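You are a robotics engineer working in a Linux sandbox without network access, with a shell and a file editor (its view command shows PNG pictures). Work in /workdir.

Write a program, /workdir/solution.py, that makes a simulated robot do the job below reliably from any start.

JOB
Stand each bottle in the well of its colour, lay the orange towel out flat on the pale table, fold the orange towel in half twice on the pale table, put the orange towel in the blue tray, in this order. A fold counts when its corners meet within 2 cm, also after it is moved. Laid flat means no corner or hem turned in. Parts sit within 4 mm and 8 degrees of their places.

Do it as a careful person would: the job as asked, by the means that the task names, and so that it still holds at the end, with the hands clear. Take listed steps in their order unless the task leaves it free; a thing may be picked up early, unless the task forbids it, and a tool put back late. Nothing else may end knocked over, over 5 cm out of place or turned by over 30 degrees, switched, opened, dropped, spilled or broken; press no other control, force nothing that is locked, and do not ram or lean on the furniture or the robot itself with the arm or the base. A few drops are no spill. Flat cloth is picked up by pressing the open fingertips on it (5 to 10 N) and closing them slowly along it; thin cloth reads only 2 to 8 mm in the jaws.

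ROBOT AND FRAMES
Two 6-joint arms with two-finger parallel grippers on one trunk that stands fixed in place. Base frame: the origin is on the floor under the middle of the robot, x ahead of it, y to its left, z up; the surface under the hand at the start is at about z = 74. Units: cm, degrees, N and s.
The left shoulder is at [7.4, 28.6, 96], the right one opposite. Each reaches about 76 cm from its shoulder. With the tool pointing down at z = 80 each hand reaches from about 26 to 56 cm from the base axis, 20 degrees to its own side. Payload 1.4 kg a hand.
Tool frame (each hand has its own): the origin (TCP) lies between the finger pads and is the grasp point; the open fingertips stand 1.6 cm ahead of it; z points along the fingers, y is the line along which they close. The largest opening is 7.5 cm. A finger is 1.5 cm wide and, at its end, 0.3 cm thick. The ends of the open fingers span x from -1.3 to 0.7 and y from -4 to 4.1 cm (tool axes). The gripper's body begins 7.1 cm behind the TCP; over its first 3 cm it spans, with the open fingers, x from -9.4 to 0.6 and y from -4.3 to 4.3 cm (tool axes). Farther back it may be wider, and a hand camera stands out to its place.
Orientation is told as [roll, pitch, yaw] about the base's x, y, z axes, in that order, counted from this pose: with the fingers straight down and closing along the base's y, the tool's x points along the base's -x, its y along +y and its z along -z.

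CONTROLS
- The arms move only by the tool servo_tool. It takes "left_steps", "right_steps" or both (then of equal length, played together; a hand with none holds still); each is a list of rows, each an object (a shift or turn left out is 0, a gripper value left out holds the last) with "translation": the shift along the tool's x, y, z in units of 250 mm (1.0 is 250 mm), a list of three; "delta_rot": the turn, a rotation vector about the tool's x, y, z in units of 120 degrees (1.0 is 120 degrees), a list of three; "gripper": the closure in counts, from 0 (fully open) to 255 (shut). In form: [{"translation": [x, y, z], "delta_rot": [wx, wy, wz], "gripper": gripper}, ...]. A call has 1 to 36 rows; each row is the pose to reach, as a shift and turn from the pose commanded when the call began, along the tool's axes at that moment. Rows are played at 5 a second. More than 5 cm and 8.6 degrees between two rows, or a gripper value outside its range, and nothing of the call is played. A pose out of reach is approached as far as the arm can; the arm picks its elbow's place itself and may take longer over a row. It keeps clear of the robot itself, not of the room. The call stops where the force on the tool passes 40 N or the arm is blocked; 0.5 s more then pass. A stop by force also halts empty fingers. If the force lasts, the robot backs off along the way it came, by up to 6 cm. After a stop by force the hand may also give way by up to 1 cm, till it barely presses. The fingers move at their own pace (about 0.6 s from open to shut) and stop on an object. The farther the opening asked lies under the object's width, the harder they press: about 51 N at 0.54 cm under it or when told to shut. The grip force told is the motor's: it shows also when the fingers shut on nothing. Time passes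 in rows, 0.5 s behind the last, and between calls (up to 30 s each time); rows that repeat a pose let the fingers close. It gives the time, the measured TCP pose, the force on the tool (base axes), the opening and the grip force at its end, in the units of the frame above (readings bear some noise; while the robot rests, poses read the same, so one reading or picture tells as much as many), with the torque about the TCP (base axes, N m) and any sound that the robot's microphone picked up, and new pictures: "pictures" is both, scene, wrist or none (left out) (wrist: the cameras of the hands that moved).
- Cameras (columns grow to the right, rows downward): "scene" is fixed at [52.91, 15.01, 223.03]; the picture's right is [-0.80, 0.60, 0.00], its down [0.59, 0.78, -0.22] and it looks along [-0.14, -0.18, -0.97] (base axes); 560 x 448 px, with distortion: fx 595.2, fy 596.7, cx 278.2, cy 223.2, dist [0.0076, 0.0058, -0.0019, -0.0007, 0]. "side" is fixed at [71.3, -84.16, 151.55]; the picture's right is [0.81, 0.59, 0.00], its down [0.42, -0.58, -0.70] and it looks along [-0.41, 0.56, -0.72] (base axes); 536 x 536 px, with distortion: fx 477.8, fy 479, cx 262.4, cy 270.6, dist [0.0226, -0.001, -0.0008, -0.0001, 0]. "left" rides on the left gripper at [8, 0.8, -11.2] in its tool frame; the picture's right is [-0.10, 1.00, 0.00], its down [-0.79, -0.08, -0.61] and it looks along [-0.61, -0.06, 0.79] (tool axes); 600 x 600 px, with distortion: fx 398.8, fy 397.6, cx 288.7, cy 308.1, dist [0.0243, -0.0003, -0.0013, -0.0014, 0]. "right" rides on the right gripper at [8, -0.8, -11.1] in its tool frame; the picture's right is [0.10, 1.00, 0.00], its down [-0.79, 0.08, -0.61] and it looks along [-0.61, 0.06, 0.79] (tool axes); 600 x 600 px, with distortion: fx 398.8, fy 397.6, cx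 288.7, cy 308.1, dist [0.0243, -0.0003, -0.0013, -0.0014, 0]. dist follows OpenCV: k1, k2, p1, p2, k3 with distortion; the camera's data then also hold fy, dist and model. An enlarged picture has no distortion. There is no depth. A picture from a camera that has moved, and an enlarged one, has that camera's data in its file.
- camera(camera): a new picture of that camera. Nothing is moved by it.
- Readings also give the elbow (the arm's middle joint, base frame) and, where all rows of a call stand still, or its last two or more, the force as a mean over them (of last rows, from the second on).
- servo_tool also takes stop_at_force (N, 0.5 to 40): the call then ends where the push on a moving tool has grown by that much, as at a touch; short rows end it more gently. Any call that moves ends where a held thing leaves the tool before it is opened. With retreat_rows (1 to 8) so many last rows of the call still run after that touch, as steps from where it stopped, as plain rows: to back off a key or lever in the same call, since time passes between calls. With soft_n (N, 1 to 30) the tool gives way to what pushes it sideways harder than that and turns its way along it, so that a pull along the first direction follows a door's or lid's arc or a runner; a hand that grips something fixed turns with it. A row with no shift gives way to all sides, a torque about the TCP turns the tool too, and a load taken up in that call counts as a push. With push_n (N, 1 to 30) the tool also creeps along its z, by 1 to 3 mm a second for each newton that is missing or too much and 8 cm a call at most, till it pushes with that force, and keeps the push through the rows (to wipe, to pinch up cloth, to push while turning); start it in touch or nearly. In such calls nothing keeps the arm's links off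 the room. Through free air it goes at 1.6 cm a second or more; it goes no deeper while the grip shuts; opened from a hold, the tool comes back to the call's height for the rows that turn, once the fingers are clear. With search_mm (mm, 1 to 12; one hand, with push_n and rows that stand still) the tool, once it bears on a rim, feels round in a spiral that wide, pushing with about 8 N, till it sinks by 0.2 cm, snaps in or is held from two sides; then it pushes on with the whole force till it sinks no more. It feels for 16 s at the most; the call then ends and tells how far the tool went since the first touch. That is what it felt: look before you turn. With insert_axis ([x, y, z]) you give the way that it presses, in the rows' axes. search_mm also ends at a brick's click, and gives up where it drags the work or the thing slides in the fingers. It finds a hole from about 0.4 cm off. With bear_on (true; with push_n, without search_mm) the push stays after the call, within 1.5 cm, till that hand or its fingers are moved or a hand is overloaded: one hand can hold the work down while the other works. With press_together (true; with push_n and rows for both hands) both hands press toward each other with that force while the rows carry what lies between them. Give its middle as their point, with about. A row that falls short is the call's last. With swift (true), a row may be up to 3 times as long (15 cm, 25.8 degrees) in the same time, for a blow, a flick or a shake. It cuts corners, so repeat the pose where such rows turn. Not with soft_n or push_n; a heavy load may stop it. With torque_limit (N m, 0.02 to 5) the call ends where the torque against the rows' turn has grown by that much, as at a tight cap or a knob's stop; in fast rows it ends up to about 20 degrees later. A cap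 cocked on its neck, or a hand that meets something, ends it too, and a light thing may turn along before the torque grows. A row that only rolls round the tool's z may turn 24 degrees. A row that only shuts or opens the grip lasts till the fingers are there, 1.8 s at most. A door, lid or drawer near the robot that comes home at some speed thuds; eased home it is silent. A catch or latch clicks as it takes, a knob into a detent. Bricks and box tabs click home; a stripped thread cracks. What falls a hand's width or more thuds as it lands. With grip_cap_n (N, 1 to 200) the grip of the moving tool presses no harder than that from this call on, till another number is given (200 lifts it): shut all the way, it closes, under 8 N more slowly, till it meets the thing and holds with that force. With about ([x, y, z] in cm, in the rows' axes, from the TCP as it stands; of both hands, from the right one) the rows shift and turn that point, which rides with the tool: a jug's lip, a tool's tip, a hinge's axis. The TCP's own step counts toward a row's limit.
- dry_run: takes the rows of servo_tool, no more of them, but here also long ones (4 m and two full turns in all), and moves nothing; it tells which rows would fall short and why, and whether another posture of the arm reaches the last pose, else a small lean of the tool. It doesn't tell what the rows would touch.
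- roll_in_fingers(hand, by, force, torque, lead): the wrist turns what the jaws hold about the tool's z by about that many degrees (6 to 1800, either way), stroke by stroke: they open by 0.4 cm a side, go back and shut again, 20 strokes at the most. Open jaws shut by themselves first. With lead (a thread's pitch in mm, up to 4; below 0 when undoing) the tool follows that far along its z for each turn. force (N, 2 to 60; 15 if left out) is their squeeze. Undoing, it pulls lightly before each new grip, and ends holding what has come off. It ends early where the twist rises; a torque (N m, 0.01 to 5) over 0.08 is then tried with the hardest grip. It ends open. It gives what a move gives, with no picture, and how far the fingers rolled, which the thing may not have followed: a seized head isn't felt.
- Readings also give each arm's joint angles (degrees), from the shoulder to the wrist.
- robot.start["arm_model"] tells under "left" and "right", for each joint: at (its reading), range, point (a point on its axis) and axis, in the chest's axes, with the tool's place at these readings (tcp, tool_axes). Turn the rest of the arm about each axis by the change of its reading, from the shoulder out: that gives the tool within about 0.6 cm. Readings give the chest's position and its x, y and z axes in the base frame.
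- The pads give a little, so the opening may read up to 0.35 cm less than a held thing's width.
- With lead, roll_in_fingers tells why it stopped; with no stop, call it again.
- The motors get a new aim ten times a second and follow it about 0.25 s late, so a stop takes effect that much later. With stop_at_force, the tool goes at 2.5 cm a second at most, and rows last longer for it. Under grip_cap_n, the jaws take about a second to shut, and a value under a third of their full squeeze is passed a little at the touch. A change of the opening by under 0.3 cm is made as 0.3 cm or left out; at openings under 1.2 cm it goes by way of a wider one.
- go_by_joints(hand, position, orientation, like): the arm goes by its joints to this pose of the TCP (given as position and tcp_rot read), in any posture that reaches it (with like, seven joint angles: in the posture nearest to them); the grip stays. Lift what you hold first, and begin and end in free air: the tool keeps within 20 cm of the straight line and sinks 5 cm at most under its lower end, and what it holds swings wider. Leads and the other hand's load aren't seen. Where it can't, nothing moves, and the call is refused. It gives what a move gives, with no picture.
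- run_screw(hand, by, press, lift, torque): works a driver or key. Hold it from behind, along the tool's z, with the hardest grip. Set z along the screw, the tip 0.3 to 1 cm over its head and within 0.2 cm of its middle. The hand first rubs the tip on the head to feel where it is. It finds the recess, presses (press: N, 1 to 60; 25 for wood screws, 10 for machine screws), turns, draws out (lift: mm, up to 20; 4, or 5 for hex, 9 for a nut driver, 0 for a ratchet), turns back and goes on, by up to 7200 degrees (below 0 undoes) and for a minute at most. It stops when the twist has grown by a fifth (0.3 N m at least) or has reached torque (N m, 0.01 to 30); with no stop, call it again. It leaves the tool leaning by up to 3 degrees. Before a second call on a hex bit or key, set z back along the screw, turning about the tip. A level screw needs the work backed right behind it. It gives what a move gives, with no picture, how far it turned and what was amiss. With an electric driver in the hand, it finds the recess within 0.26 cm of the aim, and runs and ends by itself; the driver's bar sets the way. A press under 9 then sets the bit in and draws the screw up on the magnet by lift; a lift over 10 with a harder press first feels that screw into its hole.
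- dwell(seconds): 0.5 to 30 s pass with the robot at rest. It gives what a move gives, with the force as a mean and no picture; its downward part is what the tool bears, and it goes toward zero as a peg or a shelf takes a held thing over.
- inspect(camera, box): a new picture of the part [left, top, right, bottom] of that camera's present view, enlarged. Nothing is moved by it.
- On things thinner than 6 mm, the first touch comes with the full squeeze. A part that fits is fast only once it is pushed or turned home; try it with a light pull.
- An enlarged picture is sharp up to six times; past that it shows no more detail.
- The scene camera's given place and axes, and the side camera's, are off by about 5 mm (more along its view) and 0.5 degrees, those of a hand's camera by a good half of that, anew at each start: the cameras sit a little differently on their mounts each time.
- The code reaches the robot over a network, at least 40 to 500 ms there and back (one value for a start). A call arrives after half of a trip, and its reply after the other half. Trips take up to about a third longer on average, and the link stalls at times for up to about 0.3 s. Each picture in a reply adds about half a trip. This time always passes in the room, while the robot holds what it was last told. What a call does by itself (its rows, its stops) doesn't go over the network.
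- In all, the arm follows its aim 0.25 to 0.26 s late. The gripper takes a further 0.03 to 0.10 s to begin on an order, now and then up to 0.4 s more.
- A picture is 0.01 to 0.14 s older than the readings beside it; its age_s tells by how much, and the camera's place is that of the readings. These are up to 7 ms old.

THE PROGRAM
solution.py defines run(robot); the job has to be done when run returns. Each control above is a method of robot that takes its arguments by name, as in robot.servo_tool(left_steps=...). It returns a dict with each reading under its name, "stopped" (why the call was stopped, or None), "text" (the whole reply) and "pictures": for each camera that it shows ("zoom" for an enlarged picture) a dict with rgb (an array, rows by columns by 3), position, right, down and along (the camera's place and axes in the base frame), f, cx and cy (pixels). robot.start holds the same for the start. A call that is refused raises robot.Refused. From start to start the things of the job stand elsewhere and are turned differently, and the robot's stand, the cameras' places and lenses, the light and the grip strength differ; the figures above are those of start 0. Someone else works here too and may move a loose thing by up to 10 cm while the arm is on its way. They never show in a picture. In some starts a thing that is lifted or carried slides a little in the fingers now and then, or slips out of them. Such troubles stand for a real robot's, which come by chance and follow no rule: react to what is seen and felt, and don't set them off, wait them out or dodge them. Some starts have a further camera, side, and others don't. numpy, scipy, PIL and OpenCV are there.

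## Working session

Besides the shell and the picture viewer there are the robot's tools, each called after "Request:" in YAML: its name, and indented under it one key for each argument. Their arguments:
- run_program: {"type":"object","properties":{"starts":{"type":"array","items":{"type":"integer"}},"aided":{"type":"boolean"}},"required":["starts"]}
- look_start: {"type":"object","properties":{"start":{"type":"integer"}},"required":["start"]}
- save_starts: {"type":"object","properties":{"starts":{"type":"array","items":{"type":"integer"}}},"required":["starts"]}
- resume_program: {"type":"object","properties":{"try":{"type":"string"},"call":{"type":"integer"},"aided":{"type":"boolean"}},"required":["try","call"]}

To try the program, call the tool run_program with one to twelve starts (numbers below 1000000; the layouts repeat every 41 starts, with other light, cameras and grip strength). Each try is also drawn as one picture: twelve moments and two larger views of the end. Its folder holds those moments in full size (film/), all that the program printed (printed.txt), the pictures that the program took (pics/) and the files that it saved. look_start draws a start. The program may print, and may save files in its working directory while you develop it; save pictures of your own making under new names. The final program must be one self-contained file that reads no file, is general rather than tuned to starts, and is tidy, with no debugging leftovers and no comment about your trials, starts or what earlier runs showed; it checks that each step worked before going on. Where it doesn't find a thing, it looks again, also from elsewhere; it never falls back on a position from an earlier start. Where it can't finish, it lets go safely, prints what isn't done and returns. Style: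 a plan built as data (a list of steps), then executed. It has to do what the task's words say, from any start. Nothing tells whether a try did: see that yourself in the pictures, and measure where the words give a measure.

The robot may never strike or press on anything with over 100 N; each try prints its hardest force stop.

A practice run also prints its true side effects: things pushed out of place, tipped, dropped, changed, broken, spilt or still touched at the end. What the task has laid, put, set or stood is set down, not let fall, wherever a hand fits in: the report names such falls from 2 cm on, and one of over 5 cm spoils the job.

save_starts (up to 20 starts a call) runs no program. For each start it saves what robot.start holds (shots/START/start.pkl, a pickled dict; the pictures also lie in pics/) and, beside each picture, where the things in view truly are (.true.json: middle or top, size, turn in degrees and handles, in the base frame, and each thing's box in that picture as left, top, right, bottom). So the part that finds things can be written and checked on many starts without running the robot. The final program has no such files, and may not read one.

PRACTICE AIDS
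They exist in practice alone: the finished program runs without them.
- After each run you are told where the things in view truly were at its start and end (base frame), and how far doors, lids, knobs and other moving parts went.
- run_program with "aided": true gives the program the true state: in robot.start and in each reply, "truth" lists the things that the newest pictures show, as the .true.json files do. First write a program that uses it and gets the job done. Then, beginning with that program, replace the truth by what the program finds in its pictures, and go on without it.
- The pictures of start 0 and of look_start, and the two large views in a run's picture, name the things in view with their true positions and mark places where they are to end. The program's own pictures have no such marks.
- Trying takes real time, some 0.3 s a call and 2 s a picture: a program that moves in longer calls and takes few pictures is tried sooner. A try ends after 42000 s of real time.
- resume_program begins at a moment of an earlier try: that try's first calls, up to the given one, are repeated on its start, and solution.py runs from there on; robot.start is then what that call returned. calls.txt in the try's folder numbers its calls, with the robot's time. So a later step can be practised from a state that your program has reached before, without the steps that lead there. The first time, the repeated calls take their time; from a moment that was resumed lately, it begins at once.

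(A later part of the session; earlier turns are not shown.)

View /workdir/viz/a.jpg

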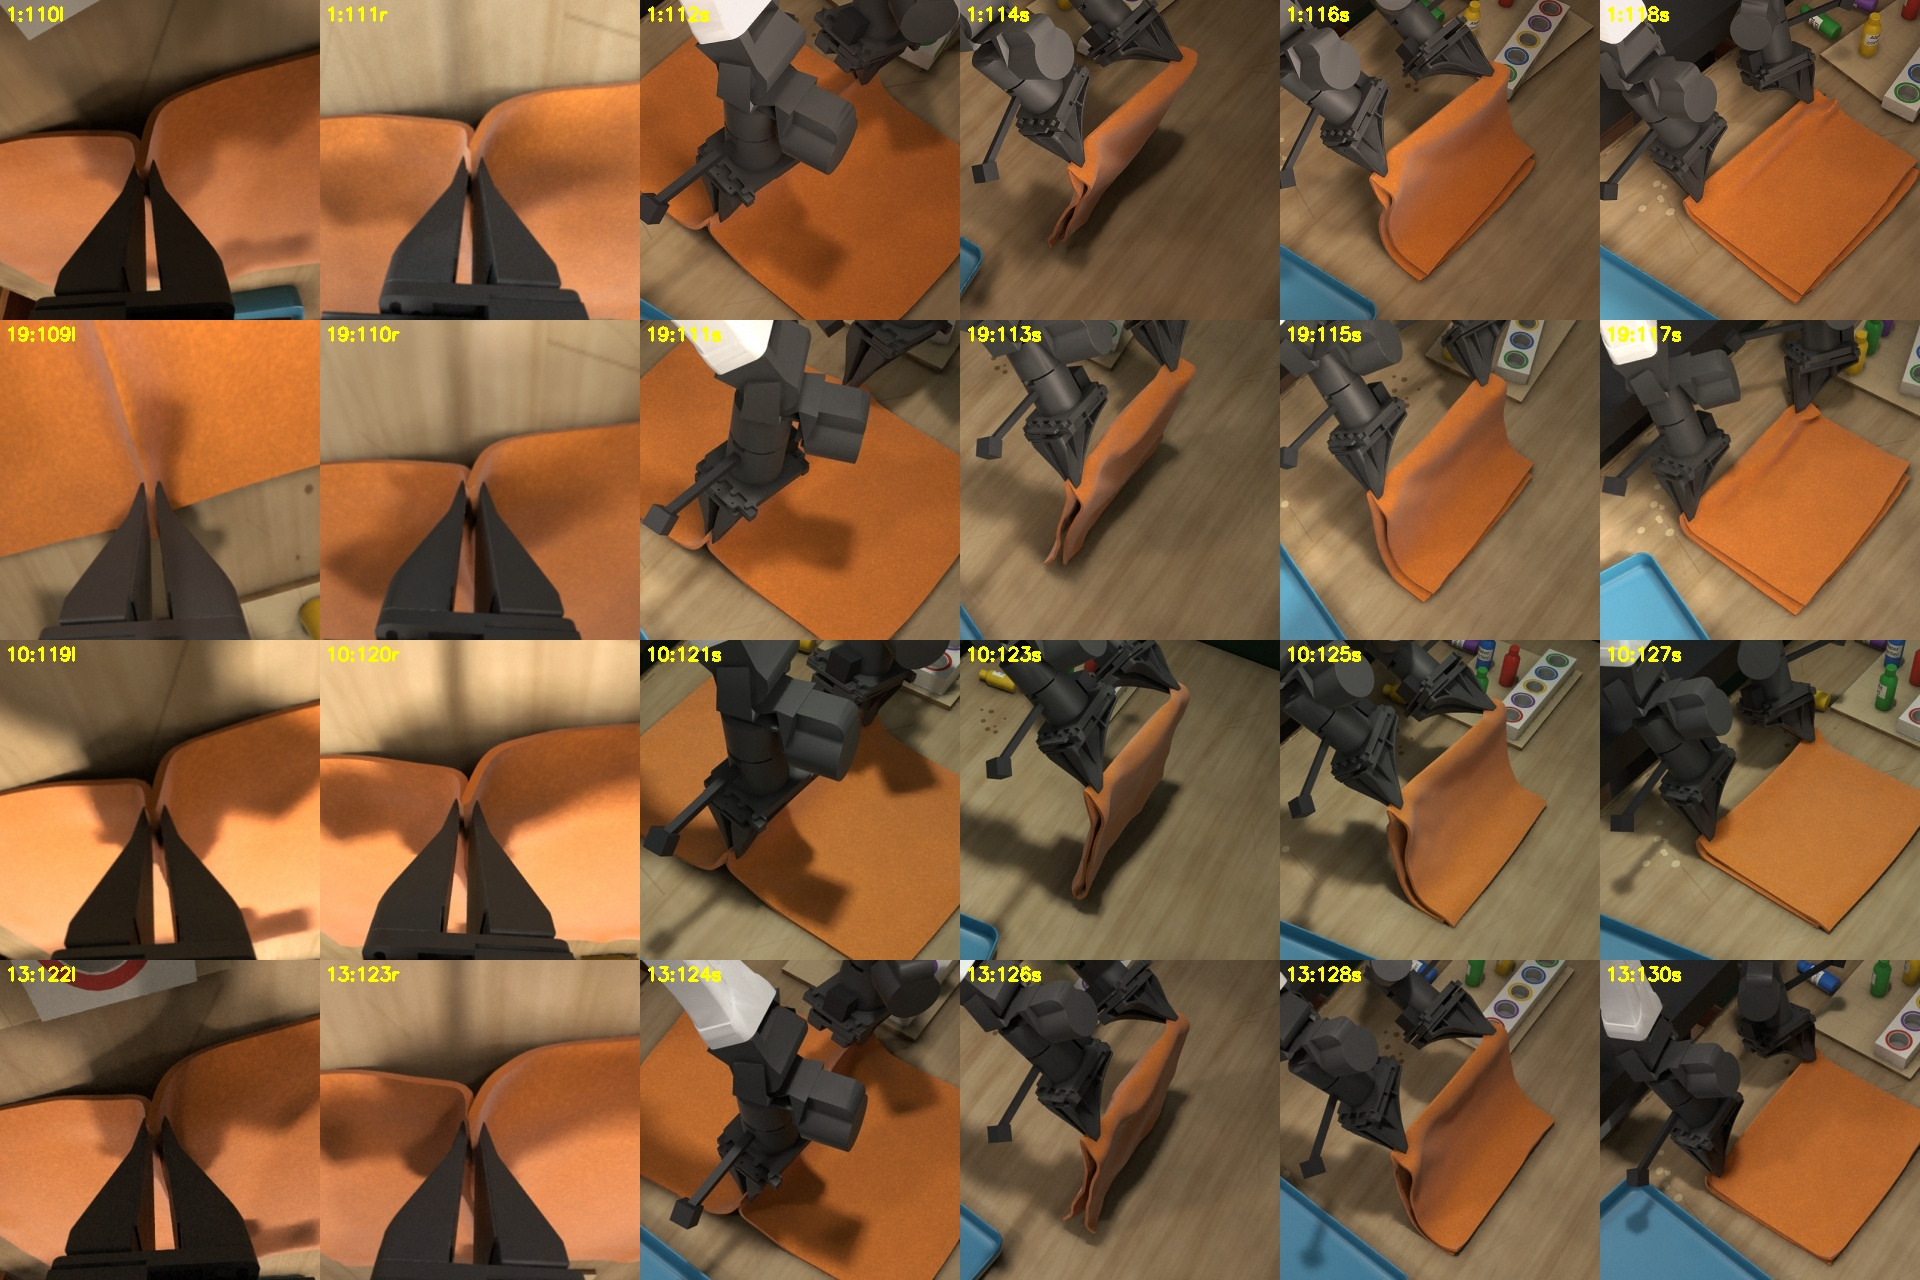

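```bash
cd /workdir
sed -n '/^class Rig/,$p' src/p1_base.py | sed -n 9,140p; cat src/p6_towel_see.py; cat dev/g.py
```

```text
    def call(self, control, **arguments):
        try:
            reply = getattr(self.robot, control)(**arguments)
        except self.robot.Refused as refusal:
            raise Trouble(f"{control} was refused: {refusal}") from None
        for arm in self.arms.values():
            if arm.hand + "_position" in reply:
                arm.take(reply)
        return reply

    def look(self, points):
        """An enlarged scene picture that takes in these points."""
        px = self.scene.pixel(points)
        size = np.array(self.scene.rgb.shape[1::-1])
        span = size * np.clip((np.ptp(px, axis=0) / size).max(), 1 / 6, 1)
        corner = np.clip((px.min(0) + px.max(0) - span) / 2, 0, size - span)
        if span[0] > 0.9 * size[0]:
            picture = self.call("camera", camera="scene")["pictures"]["scene"]
        else:
            box = [int(v) for v in (*corner, *(corner + span))]
            picture = self.call("inspect", camera="scene", box=box)["pictures"]["zoom"]
        view = View.of(picture)
        view.pose, view.balance = self.scene.pose, self.balance["scene"]
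        dbg_view(self, view, "scene")  #dbg
        return view

    def look_around(self, centre, radius):
        return self.look(centre + circle(radius))

    def hand_view(self, hand):
        view = View.of(self.call("camera", camera=hand)["pictures"][hand])
        arm = self.arms[hand]
        view.pose, view.balance = arm.camera_pose(arm.read, arm.errors), self.balance[hand]
        dbg_view(self, view, hand)  #dbg
        return view

    def commands(self, ways, speed):
        """For each hand, the poses to tell it row by row so that it passes its waypoints."""
        rows = {hand: [] for hand in ways}
        now = {hand: self.arms[hand].told for hand in ways}

        def told(hand, goal, count):
            arm = self.arms[hand]
            return arm.between(now[hand], arm.command(goal), np.linspace(0, 1, count + 1))

        def excess(leg):
            angles = norm(turn_vector(leg.R[:-1].transpose(0, 2, 1) @ leg.R[1:]))
            return max(norm(np.diff(leg.p, axis=0)).max() / min(speed / 5, 4.8), angles.max() / 8.3)

        for goals in zip(*ways.values()):
            count = 12
            for attempt in range(6):
                legs = [told(hand, goal, count) for hand, goal in zip(ways, goals)]
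                worst = max(map(excess, legs))
                if attempt and worst <= 1:
                    break
                count = max(1, int(np.ceil(count * worst)))
            for hand, leg in zip(ways, legs):
                rows[hand] += [Pose(p, R) for p, R in zip(leg.p[1:], leg.R[1:])]
                now[hand] = rows[hand][-1]
        return rows

    def steps(self, hand, poses, openings=None):
        origin = self.arms[hand].told
        steps = [{"translation": (local(origin, pose.p) / 25).tolist(),
                  "delta_rot": (turn_vector(origin.R.T @ pose.R) / 120).tolist()} for pose in poses]
        for step, opening in zip(steps, [] if openings is None else openings):
            step["gripper"] = int(round(255 * np.clip(1 - opening / FULL_OPENING, 0, 1)))
        return steps

    def move(self, ways, speed=23.0, opening=None, rest=0, loaded=False, **options):
        """Lead hands through their waypoints together; gives the reason if that was cut short.

        opening is one width for all rows, or a list of widths for the first rows.
        loaded tells that the hands press or pull, and so may rest away from their aim.
        """
        rows = self.commands(ways, speed)
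        count = max(len(next(iter(rows.values()))), np.size(opening)) + rest
        rows = {hand: poses + poses[-1:] * (count - len(poses)) for hand, poses in rows.items()}
        if opening is not None:
            opening = np.pad(np.atleast_1d(opening), (0, count), "edge")
        for first in range(0, count, 36):
            part = slice(first, first + 36)
            widths = None if opening is None else opening[part]
            steps = {hand + "_steps": self.steps(hand, rows[hand][part], widths) for hand in rows}
            reply = self.call("servo_tool", **steps, **options)
            stopped = OUT_OF_REACH if OUT_OF_REACH in reply["text"] else reply["stopped"]
            for hand in rows:
                arm, goal = self.arms[hand], rows[hand][part][-1]
                if norm(arm.read.p - goal.p) > 1.5 and not (stopped or loaded or options):
                    self.call("dwell", seconds=0.8)
                dbg_move(self, hand, goal, reply, options)  #dbg
                missed = (norm(arm.read.p - goal.p) > 0.45
                          or norm(turn_vector(goal.R.T @ arm.read.R)) > 1.5)
                unturned = norm(turn_vector(goal.R.T @ arm.told.R)) < 1
                if stopped or "push_n" in options or missed and not loaded:
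                    arm.told = Pose(arm.read.p, goal.R if options and unturned else arm.read.R)
                else:
                    arm.told = goal
            if stopped:
                return stopped
        return None

    def travel(self, ways, **options):
        """A move that has to run to its end."""
        stopped = self.move(ways, **options)
        if stopped:
            raise Trouble(stopped)

    def go(self, hand, *poses, **options):
        self.travel({hand: poses}, **options)

    def settle(self, hand, goal, tolerance):
        """Make up for what friction and sag leave between a hand and its goal, short of a touch."""
        arm = self.arms[hand]
        for _ in range(4):
            miss, twist = goal.p - arm.pose.p, turn_vector(goal.R @ arm.pose.R.T)
            there = norm(miss * [1, 1, 0.5]) < tolerance and norm(twist) < 12 * tolerance
            if there or miss[2] < -0.25 and arm.force[2] > 5:
                break
            self.go(hand, Pose(arm.aim.p + 0.8 * miss, turn_by(0.6 * twist) @ arm.aim.R))

    def set_jaws(self, hands, opening, **options):
        return self.move({hand: [self.arms[hand].aim] for hand in hands}, opening=opening,
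                         **options)

    def allows(self, hand, poses):
        """Whether the robot's own check finds these poses in reach, one after the other."""
        arm = self.arms[hand]
        steps = self.steps(hand, [arm.command(pose) for pose in poses])
        try:
# ---------------------------------------------------------------- seeing the towel

TOWEL_LENGTH, TOWEL_WIDTH, LAYER = 44.8, 29.8, 0.6
# Points of the outline, anticlockwise and a quarter of a cm apart, and which of them are truly
# the towel's edge rather than that of the picture or of an arm.
Outline = namedtuple("Outline", "points sure")
# inward halves the corner; flaw is near 0 where it is square and sharp, with straight sides.
Corner = namedtuple("Corner", "point inward angle flaw")
# Corners and sides run anticlockwise from the near left; ragged is the outline's distance from them.
Sheet = namedtuple("Sheet", "pose corners sides ragged")


def find_towel(view, hidden, height=LAYER):
    """The towel's outline in a view; hidden tells which points of the table cannot be seen."""
    orange = coloured(view, "orange")
    parts = patches(morph(mask_from_above(view, orange, TABLE), cv2.MORPH_OPEN, 3), 900)
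    if not parts:
        raise Trouble("the orange towel is not in sight")
    extent = TABLE.point(np.argwhere(parts[0]))
    grid = Grid(extent.min(0) - 5, extent.max(0) + 5, 0.08)
    mask = morph(mask_from_above(view, orange, grid, TABLE_Z + 0.7 * height), cv2.MORPH_OPEN, 2)
    contours = cv2.findContours(mask.astype(np.uint8), cv2.RETR_EXTERNAL, cv2.CHAIN_APPROX_NONE)[0]
    points = smoothed(grid.point(max(contours, key=cv2.contourArea)[:, 0, ::-1]), 2)
    along = np.r_[0, np.cumsum(norm(np.diff(points, axis=0)))]
    points = np.stack([np.interp(np.arange(0, along[-1], 0.25), along, v) for v in points.T], -1)
    beside = points + 0.7 * unit(np.cross(np.roll(points, -2, 0) - np.roll(points, 2, 0), UP))
    on_wood = minimum_filter1d(sample(wooden(view), view.pixel(beside)), 7, mode="wrap") > 0.9
    return Outline(points, view.shows(points, 4) & (on_wood | ~hidden(points)))


def smoothed(loop, sigma):
    return gaussian_filter1d(loop, sigma, axis=0, mode="wrap")


def area_within(points):
    return np.cross(points, np.roll(points, -1, 0))[:, 2].sum() / 2


def find_corners(outline):
    """All places where the outline juts out."""
    loop = smoothed(outline.points, 1.2)
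    near, middle, far = (np.array([np.roll(loop, -k, 0), np.roll(loop, k, 0)]) for k in (4, 10, 16))
    sides = unit(far - near)
    angle = (bearing(sides[1]) - bearing(sides[0])) % 360
    bent = norm(np.cross(middle - near, sides)).sum(0)
    blunt = norm(np.cross(outline.points - near, sides)).sum(0)
    flaw = ((angle - 88) / 15) ** 2 + (bent / 0.2) ** 2 + (np.maximum(blunt - 0.25, 0) / 0.3) ** 2
    jut = (bearing(middle[1] - loop) - bearing(middle[0] - loop)) % 360
    peaks = ((jut == minimum_filter1d(jut, 21, mode="wrap")) & (jut < 155)
             & minimum_filter1d(outline.sure, 17, mode="wrap"))
    inward = unit(np.cross(UP, middle[0] - middle[1]))
    return [Corner(outline.points[k], inward[k], angle[k], flaw[k]) for k in np.flatnonzero(peaks)]


def sight_lowest(view):
    """The line of sight to the lowest point of the hanging towel, if that is in view."""
    mask = morph(coloured(view, "orange"), cv2.MORPH_OPEN, 3)
    for part in patches(mask, 1500):
        rays = unit(view.ray(np.argwhere(part)[:, ::-1]))
        if rays[:, 2].max() > 0.4:
            dbg_lowest(view, mask, unit(rays[rays[:, 2] < rays[:, 2].min() + 0.015].mean(0)))  #dbg
            return view.pose.p, unit(rays[rays[:, 2] < rays[:, 2].min() + 0.015].mean(0))
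    return None


def crossing(sights, guess):
    """The point nearest to lines of sight, and by how much they miss it; guess settles what they leave open."""
    def misses(point):
        return np.array([np.cross(point - eye, ray) for eye, ray in sights])

    point = least_squares(lambda point: np.append(misses(point), 0.06 * (point - guess)[:2]), guess).x
    return point, norm(misses(point)).max()


def edge_between(left, right):
    """A frame in the middle of an edge, with its y toward the left end."""
    return frame(at_height((left + right) / 2, TABLE_Z), bearing(left - right) - 90)


def fit_sheet(outline):
    """The four-sided figure that is nearest to an outline."""
    facing = (cv2.minAreaRect(outline.points[:, :2].astype(np.float32))[2] + 45) % 90 - 45
    corners = outline.points[(outline.points @ heading(facing + 135 + 90 * np.arange(4)).T).argmax(0)]
    sides = np.roll(corners, -1, 0) - corners
    inside = np.cross(unit(sides), outline.points[:, None] - corners)[..., 2].min(1)
    facing = bearing(sides[1] - sides[3] + np.cross(UP, sides[0] - sides[2]))
    return Sheet(frame(corners.mean(0), facing), corners, norm(sides), abs(inside).max())


def find_far_edge(outline, near, width):
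    """The frame of the edge that stays on the table while the one at near is lifted."""
    points = outline.points[outline.sure]
    points = points[local(near, points)[:, 0] > 12]
    if len(points) < 40:
        raise Trouble("the towel's far edge is not in sight")
    guess = Pose(placed(near, [np.percentile(local(near, points)[:, 0], 85), 0, 0]), near.R)
    points = points[local(guess, points)[:, 0] > -9]
    spread = np.array([5, 2, 0, 0, 0, 8])

    def misses(values):
        seen = local(moved(guess, values * spread), points)
        return np.r_[np.maximum(seen[:, 0], abs(seen[:, 1]) - width / 2) / 0.3, values]

    return moved(guess, spread * least_squares(misses, np.zeros(6), loss="soft_l1").x)


def find_crease(outline, far, width, depths):
    """How much farther than depths a crease lies from the far edge, at its left and right end."""
    x, y = local(far, outline.points[outline.sure])[:, :2].T
    behind = -x - np.interp(-y, [-width / 2, width / 2], depths)
    along = (abs(behind) < 3) & (abs(y) < width / 2 - 2)
    if along.sum() < 16:
        return np.zeros(2)

    def misses(line):
        return np.r_[(line[0] + line[1] * y - behind)[along] / 0.3, line[1] / 0.01]

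    middle, slope = least_squares(misses, [0, 0], loss="soft_l1").x
    dbg("crease", along.sum(), middle + slope * width * np.array([0.5, -0.5]))  #dbg
    return middle + slope * width * np.array([0.4, -0.4])


#!/usr/bin/env python3
# g.py RUNPREFIX: true corners, relative to the lowest, in the frame of the towel's own sides (a = out over the hems, b = out over the fold-2 open side)
import sys,os,glob;sys.path.insert(0,'/workdir/dev');os.chdir('/tmp')
from v import *
from sol import *
def row(t):
    c=np.array(t['own_corners']);o=np.array(t['corners']);m=np.array(t['centre'])
    if not 0.2<t['lies_open']<0.6: return
    e=np.roll(o,-1,0)-o;e[:,2]=0
    ang=np.degrees(np.angle(np.sum(np.exp(4j*np.radians(bearing(e))))))/4
    dirs=heading(ang+90*np.arange(4));mid=c.mean(0)-m;mid[2]=0
    a=dirs[(dirs@mid).argmax()];b=np.cross(UP,a)
    f=lambda p,q:'(%5.1f %5.1f z%4.1f)'%((p-q)@a,(p-q)@b,p[2]-q[2])
    if t['lies_open']>0.4:
        P=sorted([sorted([c[0],c[3]],key=lambda p:p[2]),sorted([c[1],c[2]],key=lambda p:p[2])],key=lambda p:-p[0]@b)
        return 'half L '+f(P[0][1],P[0][0])+' R '+f(P[1][1],P[1][0])
    k=c[:,2].argmin();order=[k,3-k,(3-k)^1,k^1]
    d=lambda i,j:norm((c[order[i]]-c[order[j]])[:2])
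    return 'quart '+' '.join(f(c[i],c[k]) for i in order[1:])+'  pairs 12 %.1f 34 %.1f 23 %.1f 14 %.1f | 13 %.1f 24 %.1f'%(d(0,1),d(2,3),d(1,2),d(0,3),d(0,2),d(1,3))
for d in sorted(glob.glob('/workdir/runs/'+sys.argv[1]+'*')):
    r=os.path.basename(d);print(r);last=None
    if not os.path.exists(d+'/views.pkl'): continue
    for v in views(r):
        t=v.truth.get('orange towel')
        if t and v.name=='scene' and min(v.openings.values())>3:
            s=row(t)
            if s and s!=last: print('  ',v.n,s)
            last=s
```

```bash
cd /workdir; cat > /tmp/e.py <<'E'
import sys; sys.path.insert(0,'/workdir/dev')
from ed import *
sub('p7_cloth','''def gather(rig, pinches, poses):
    """Press open fingertips on the cloth, and close them along it."""
    first = next(iter(poses))
    opening = pinches[first].opening
    widths = np.r_[[opening] * 4, np.arange(opening, 1.2, -0.5), 0]
''','''def gather(rig, pinches, poses, last=0.0):
    """Press open fingertips on the cloth, and close them along it to the last width."""
    opening = pinches[next(iter(poses))].opening
    widths = np.r_[[opening] * 4, np.arange(opening, max(last, 1.2), -0.5), last]
''')
sub('p7_cloth','rig.set_jaws(poses, 0.0, push_n=6','rig.set_jaws(poses, last, push_n=6')
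sub('p8_towel','''def fold_towel(rig, room, fold):''','''def nudge(rig, room, hand, anchor, way, by):
    """Draw the top layer a little way toward an anchor, by a pinch that is only begun."""
    pinch, obstacles = Pinch(anchor, way, 7.0, 0.0), room.obstacles()
    cost, poses = plan_pinches(rig, {hand: pinch}, obstacles, 5)
    dbg("nudge", hand, anchor, way, by, cost)  #dbg
    if np.isinf(cost):
        raise Trouble("the towel's top layer is out of reach")
    hover(rig, poses, obstacles, pinch.opening)
    rig.go(hand, *(shifted(poses[hand], z * UP) for z in (2.5, 1, 0)), loaded=True)
    gather(rig, {hand: pinch}, poses, pinch.opening - by)
    if PICS: rig.hand_view(hand); dbg("     ", *_true_towel())  #dbg
    rig.go(hand, Pose(rig.arms[hand].pose.p + 4 * UP, poses[hand].R), speed=8)
    if PICS: rig.hand_view(hand); dbg("     ", *_true_towel())  #dbg


def fold_towel(rig, room, fold):''')
fn('p8_towel','plan_scoop','''def plan_scoop(rig, obstacles, hems):
    """The cost, the yaw and the right hand's way from beyond the spine, along under the hems."""
    yaw, tilt = combinations([-90], (60, 64, 68, 72))
    R = hems.R @ attitude(yaw, 0, -np.sign(yaw) * tilt)
    way = [tip_pose(placed(hems, [*place, 0.7]) + FULL_OPENING / 2 * to_upper_finger(R), R)
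           for place in ((0.5, 8.5), (3.5, 6), (3.5, -1.5))]
    cost = ((tilt - 75) / 6) ** 2 + sum(
        awkwardness(rig, "right", poses, obstacles + [PLATE_BERTH], FULL_OPENING)
        for poses in (aloft(way[0]), *way))
    return cost.min(), yaw[cost.argmin()], [chosen(poses, cost.argmin()) for poses in way]
''')
sub('p8_towel','''turned(edges[k - 3], twist), tip_pose(*lifting(twist, 3.5)[0]["left"])),
          twist) for twist in np.arange(-30, -91, -10)''','''turned(edges[k - 3], twist)),
          twist) for twist in np.arange(-10, -61, -10)''')
sub('p8_towel','[lifting(twist, 8.5)]','[lifting(twist, 6.5)]')
sub('p8_towel','[2.0, -3, 5.8]','[2.0, -1.5, 5.8]');sub('p8_towel','/ 45, -3, height]','/ 45, -1.5, height]')
sub('p8_towel','''    under = shifted(rig.arms["right"].aim, way[1].p - way[0].p)
    rig.go("right", under, speed=6)
''','''    beneath, under = (shifted(rig.arms["right"].aim, pose.p - way[0].p) for pose in way[1:])
    if PICS: rig.go("right", beneath, speed=6); rig.hand_view("right")  #dbg
    rig.go("right", beneath, under, speed=5)
''')
sub('p8_towel','[ahead, 0.6, height]','[ahead, -1.5, height]');sub('p8_towel','[-back, 0.6, height]','[-back, -1.5, height]')
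E
python3 /tmp/e.py; python3 dev/mkres.py 061_start10; cat > src/t30.py <<'E'
PICS=True
def run(robot):
    rig=resumed_rig(robot);room=Room()
    survey_bench(rig,room);survey_towel(rig,room,2*LAYER)
    for hand,by in (('left',1.5),('right',1.0),('left',0.6)):
        c=fit_sheet(room.towel).corners;near=edge_between(*c[:2])
        nudge(rig,room,hand,placed(near,[2.8,11*HANDS[hand],1.3]),bearing(-near.R[:,0]),by)
        survey_towel(rig,room,2*LAYER)
    turn_towel(rig,room);fold_towel(rig,room,SECOND_FOLD)
    c=fit_sheet(room.towel).corners;far=edge_between(c[3],c[2])
    try:
        nudge(rig,room,'right',at_height(c[2],74)+far.R@[-3.5,2.5,2.4],bearing(far.R[:,0])-15,1.3)
    except Trouble as e: print(e)
    survey_towel(rig,room,4*LAYER)
    put_in_tray(rig,room)
E
python3 dev/build.py res t30;  ONLY=put dev/w.sh
```

```text
2739 lines
```

Request:
resume_program:
  try: "061_start10"
  call: 133
  aided: true

```text
start 10: the program ran to its end; ended at 450 s after 127 calls; force stops 0; side effects: none; picture: runs/062_start10/film.png
truly, at the start (base frame, cm): white bottle holder middle [45.3, 24.2, 76.3], turned -90.0 degrees; green treatment bottle middle [37.9, 16.4, 78.9], turned -61.0 degrees; blue treatment bottle middle [33.8, 26.9, 78.9], turned -10.0 degrees; yellow treatment bottle middle [26.3, 10.6, 75.5], turned 97.0 degrees; purple treatment bottle middle [26.3, 31.7, 75.4], turned -89.0 degrees; red treatment bottle middle [39.5, 25.5, 78.9], turned -164.0 degrees; orange towel middle [37.0, -18.4, 76.3], its own corners [[46.6, -17.7, 74.3], [39.5, -7.4, 74.3], [29.9, -6.1, 77.4], [27.7, -29.0, 74.5]], 30% lying open; pale table top [55.0, -29.2, 74.0], turned 90.0 degrees; towel tray top [43.9, -53.8, 74.4],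 turned -79.0 degrees; small project board middle [40.3, 24.2, 74.4], turned -90.0 degrees; blue tray middle [43.9, -53.8, 75.7], turned -79.0 degrees
truly, at the end (base frame, cm): white bottle holder middle [45.3, 24.2, 76.3], turned -90.0 degrees; green treatment bottle middle [37.9, 16.4, 78.9], turned -61.0 degrees; blue treatment bottle middle [33.8, 26.9, 78.9], turned -10.0 degrees; yellow treatment bottle middle [26.3, 10.6, 75.5], turned 97.0 degrees; purple treatment bottle middle [26.3, 31.7, 75.4], turned -89.0 degrees; red treatment bottle middle [39.5, 25.5, 78.9], turned -164.0 degrees; orange towel middle [46.1, -52.6, 76.1], its own corners [[39.9, -59.5, 77.9], [38.8, -59.3, 75.0], [38.7, -60.5, 75.6], [38.1, -61.7, 77.5]], 25% lying open; pale table top [55.0, -29.2, 74.0], turned 90.0 degrees; towel tray top [43.9, -53.8, 74.4], turned -79.0 degrees; blue tray middle [43.9, -53.8, 75.7], turned -79.0 degrees
```

```bash
cd /workdir; python3 dev/g.py 062; grep -E "nudge|scoop|spine|lay|TRUE" runs/062_start10/log.txt | sed -E 's/ +/ /g' | cut -c1-170
```

```text
062_start10
   5 half L (  1.3   0.3 z 0.2) R (  1.5   0.1 z 0.0)
   18 half L (  1.2   0.5 z 0.2) R (  1.5   0.3 z 0.0)
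   29 half L (  1.2   0.4 z 0.2) R ( -1.3  -0.2 z 0.1)
   40 half L (  1.3   0.4 z 0.2) R (  1.3   0.3 z 0.0)
   49 half L (  1.2   0.5 z 0.2) R (  1.1   0.3 z 0.1)
   74 quart (  1.3   0.4 z 0.4) (  1.2   2.2 z 2.2) ( -1.1   0.9 z 2.0)  pairs 12 1.4 34 2.7 23 1.8 14 1.4 | 13 2.5 24 2.4
   85 quart (  1.2   0.4 z 0.5) (  1.2   2.2 z 2.2) ( -0.9   0.9 z 2.0)  pairs 12 1.3 34 2.5 23 1.8 14 1.3 | 13 2.5 24 2.2
   126 quart (  0.3   1.2 z 0.6) (  1.2   2.2 z 2.5) ( -1.0   0.4 z 2.9)  pairs 12 1.2 34 2.8 23 1.3 14 1.1 | 13 2.5 24 1.6
[8 0s] TRUE [ 52.4 -27.8 74.5 53.5 1.7 74.3 54.8 2. 74.5 53.9 -27.7 74.5] top 76.1 open 0.51 gaps03,12,01,23 [ 1.5 1.33 29.52 29.71]
[8 0s] nudge left [34.49 -0.78 75.3 ] 179.35 1.5 0.06
[13 276s] TRUE [ 52.5 -27.6 74.5 52.6 1.9 74.3 53.8 2.3 74.5 54. -27.3 74.5] top 76.2 open 0.5 gaps03,12,01,23 [ 1.53 1.26 29.5 29.6 ]
[15 278s] TRUE [ 52.5 -27.6 74.5 52.6 1.9 74.3 53.8 2.4 74.5 54. -27.3 74.5] top 76.1 open 0.51 gaps03,12,01,23 [ 1.53 1.3 29.5 29.7 ]
[19 281s] TRUE [ 52.5 -27.6 74.5 52.6 1.9 74.3 53.8 2.4 74.5 54. -27.3 74.5] top 76.1 open 0.51 gaps03,12,01,23 [ 1.53 1.3 29.5 29.7 ]
[19 281s] nudge right [ 34.16 -22.92 75.3 ] -179.32 1.0 0.0
[24 290s] TRUE [ 51.9 -27.7 74.6 52.7 1.8 74.3 53.9 2.2 74.5 53.3 -27.5 74.5] top 76.1 open 0.5 gaps03,12,01,23 [ 1.41 1.26 29.51 29.71]
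[26 292s] TRUE [ 52. -27.7 74.6 52.7 1.8 74.3 53.9 2.2 74.5 53.3 -27.5 74.5] top 75.9 open 0.51 gaps03,12,01,23 [ 1.32 1.26 29.51 29.71]
[30 296s] TRUE [ 52. -27.7 74.6 52.7 1.8 74.3 53.9 2.2 74.5 53.3 -27.5 74.5] top 75.9 open 0.51 gaps03,12,01,23 [ 1.32 1.26 29.51 29.71]
[30 296s] nudge left [33.83 -0.82 75.3 ] 179.87 0.6 0.06
[35 305s] TRUE [ 52.1 -27.6 74.5 52.3 2. 74.3 53.5 2.4 74.5 53.4 -27.3 74.5] top 75.9 open 0.5 gaps03,12,01,23 [ 1.33 1.26 29.6 29.7 ]
[37 306s] TRUE [ 52.1 -27.6 74.5 52.3 2. 74.3 53.6 2.4 74.5 53.4 -27.3 74.5] top 75.9 open 0.51 gaps03,12,01,23 [ 1.33 1.36 29.6 29.7 ]
[41 310s] TRUE [ 52.1 -27.6 74.5 52.3 2. 74.3 53.6 2.4 74.5 53.4 -27.3 74.5] top 75.9 open 0.51 gaps03,12,01,23 [ 1.33 1.36 29.6 29.7 ]
[50 332s] TRUE [ 26. -23.3 74.4 55.5 -22.7 74.3 56. -23.9 74.5 26.3 -24.4 74.5] top 75.9 open 0.51 gaps03,12,01,23 [ 1.14 1.3 29.51 29.7 ]
[60 349s] TRUE [ 30.5 -22. 77.3 54.8 -22.9 74.3 55.2 -24.1 74.5 30.6 -23.1 77.8] top 80.0 open 0.47 gaps03,12,01,23 [ 1.1 1.26 24.32 24.62]
[64 351s] TRUE [ 35.9 -22.1 82.4 54.8 -22.9 74.3 55.3 -24.1 74.5 35.9 -23.1 83. ] top 84.6 open 0.38 gaps03,12,01,23 [ 1. 1.3 18.92 19.43]
[69 357s] TRUE [ 51.5 -21.5 77.3 55. -22.9 74.3 55.4 -24.1 74.6 51.3 -22.7 77.6] top 80.4 open 0.26 gaps03,12,01,23 [1.22 1.26 3.77 4.33]
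[75 367s] TRUE [ 55.8 -21.8 76.3 55. -22.9 74.3 55.5 -24.2 74.7 57.3 -24. 76.5] top 78.1 open 0.28 gaps03,12,01,23 [2.66 1.39 1.36 1.81]
[75 367s] nudge right [ 53.68 -21.06 76.4 ] -8.8 1.3 0.01
[80 377s] TRUE [ 55.1 -21.9 75.6 54.3 -22.8 74.2 54.7 -24.1 74.9 56.4 -23.8 76.6] top 78.0 open 0.27 gaps03,12,01,23 [2.3 1.36 1.2 1.73]
[82 378s] TRUE [ 56. -21.8 76.3 55.2 -22.8 74.3 55.7 -24. 74.8 57.5 -23.8 76.5] top 78.1 open 0.28 gaps03,12,01,23 [2.5 1.3 1.28 1.81]
[86 383s] TRUE [ 56. -21.8 76.3 55.2 -22.8 74.3 55.7 -24. 74.8 57.5 -23.8 76.5] top 78.1 open 0.28 gaps03,12,01,23 [2.5 1.3 1.28 1.81]
[86 383s] spine 0.92 -99.16 [ 0.78 -0.36 -0.51]
[93 395s] TRUE [ 55.8 -21.9 76.3 55.4 -22.9 74.3 55.9 -24.1 74.8 57.7 -23.9 76.5] top 77.8 open 0.27 gaps03,12,01,23 [2.76 1.3 1.08 1.81]
[93 395s] scoop 0.26 -90.0 -13.74 [ 0.15 0.94 -0.31]
[108 415s] TRUE [ 53.4 -20.6 77. 53.4 -21.3 74.6 54.1 -22.4 76. 54.9 -22.7 77.9] top 80.2 open 0.24 gaps03,12,01,23 [2.58 1.3 0.7 0.85]
[114 428s] TRUE [ 55.4 -9.2 104.4 54.6 -11.6 103.3 55.5 -11.1 105.2 56.5 -10.2 106.6] top 106.6 open 0.08 gaps03,12,01,23 [1.49 1.03 2.53 1.35]
[116 434s] lay 2.4 60.0 -17.16
[118 438s] TRUE [ 49.8 -58.1 89.1 47.5 -58.5 87.6 48.3 -59.5 89.2 49.6 -60.1 90.8] top 90.8 open 0.15 gaps03,12,01,23 [2.01 1.28 2.33 1.43]
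[121 441s] TRUE [ 40.4 -59.4 78.1 38.7 -59.3 76. 38.9 -60.6 77.2 39.4 -61.6 79.2] top 79.2 open 0.24 gaps03,12,01,23 [2.42 1.32 1.7 1.12]
[127 449s] TRUE [ 39.9 -59.5 77.9 38.8 -59.3 75. 38.7 -60.5 75.6 38.1 -61.7 77.5] top 78.9 open 0.25 gaps03,12,01,23 [2.84 1.2 1.12 1.34]
```

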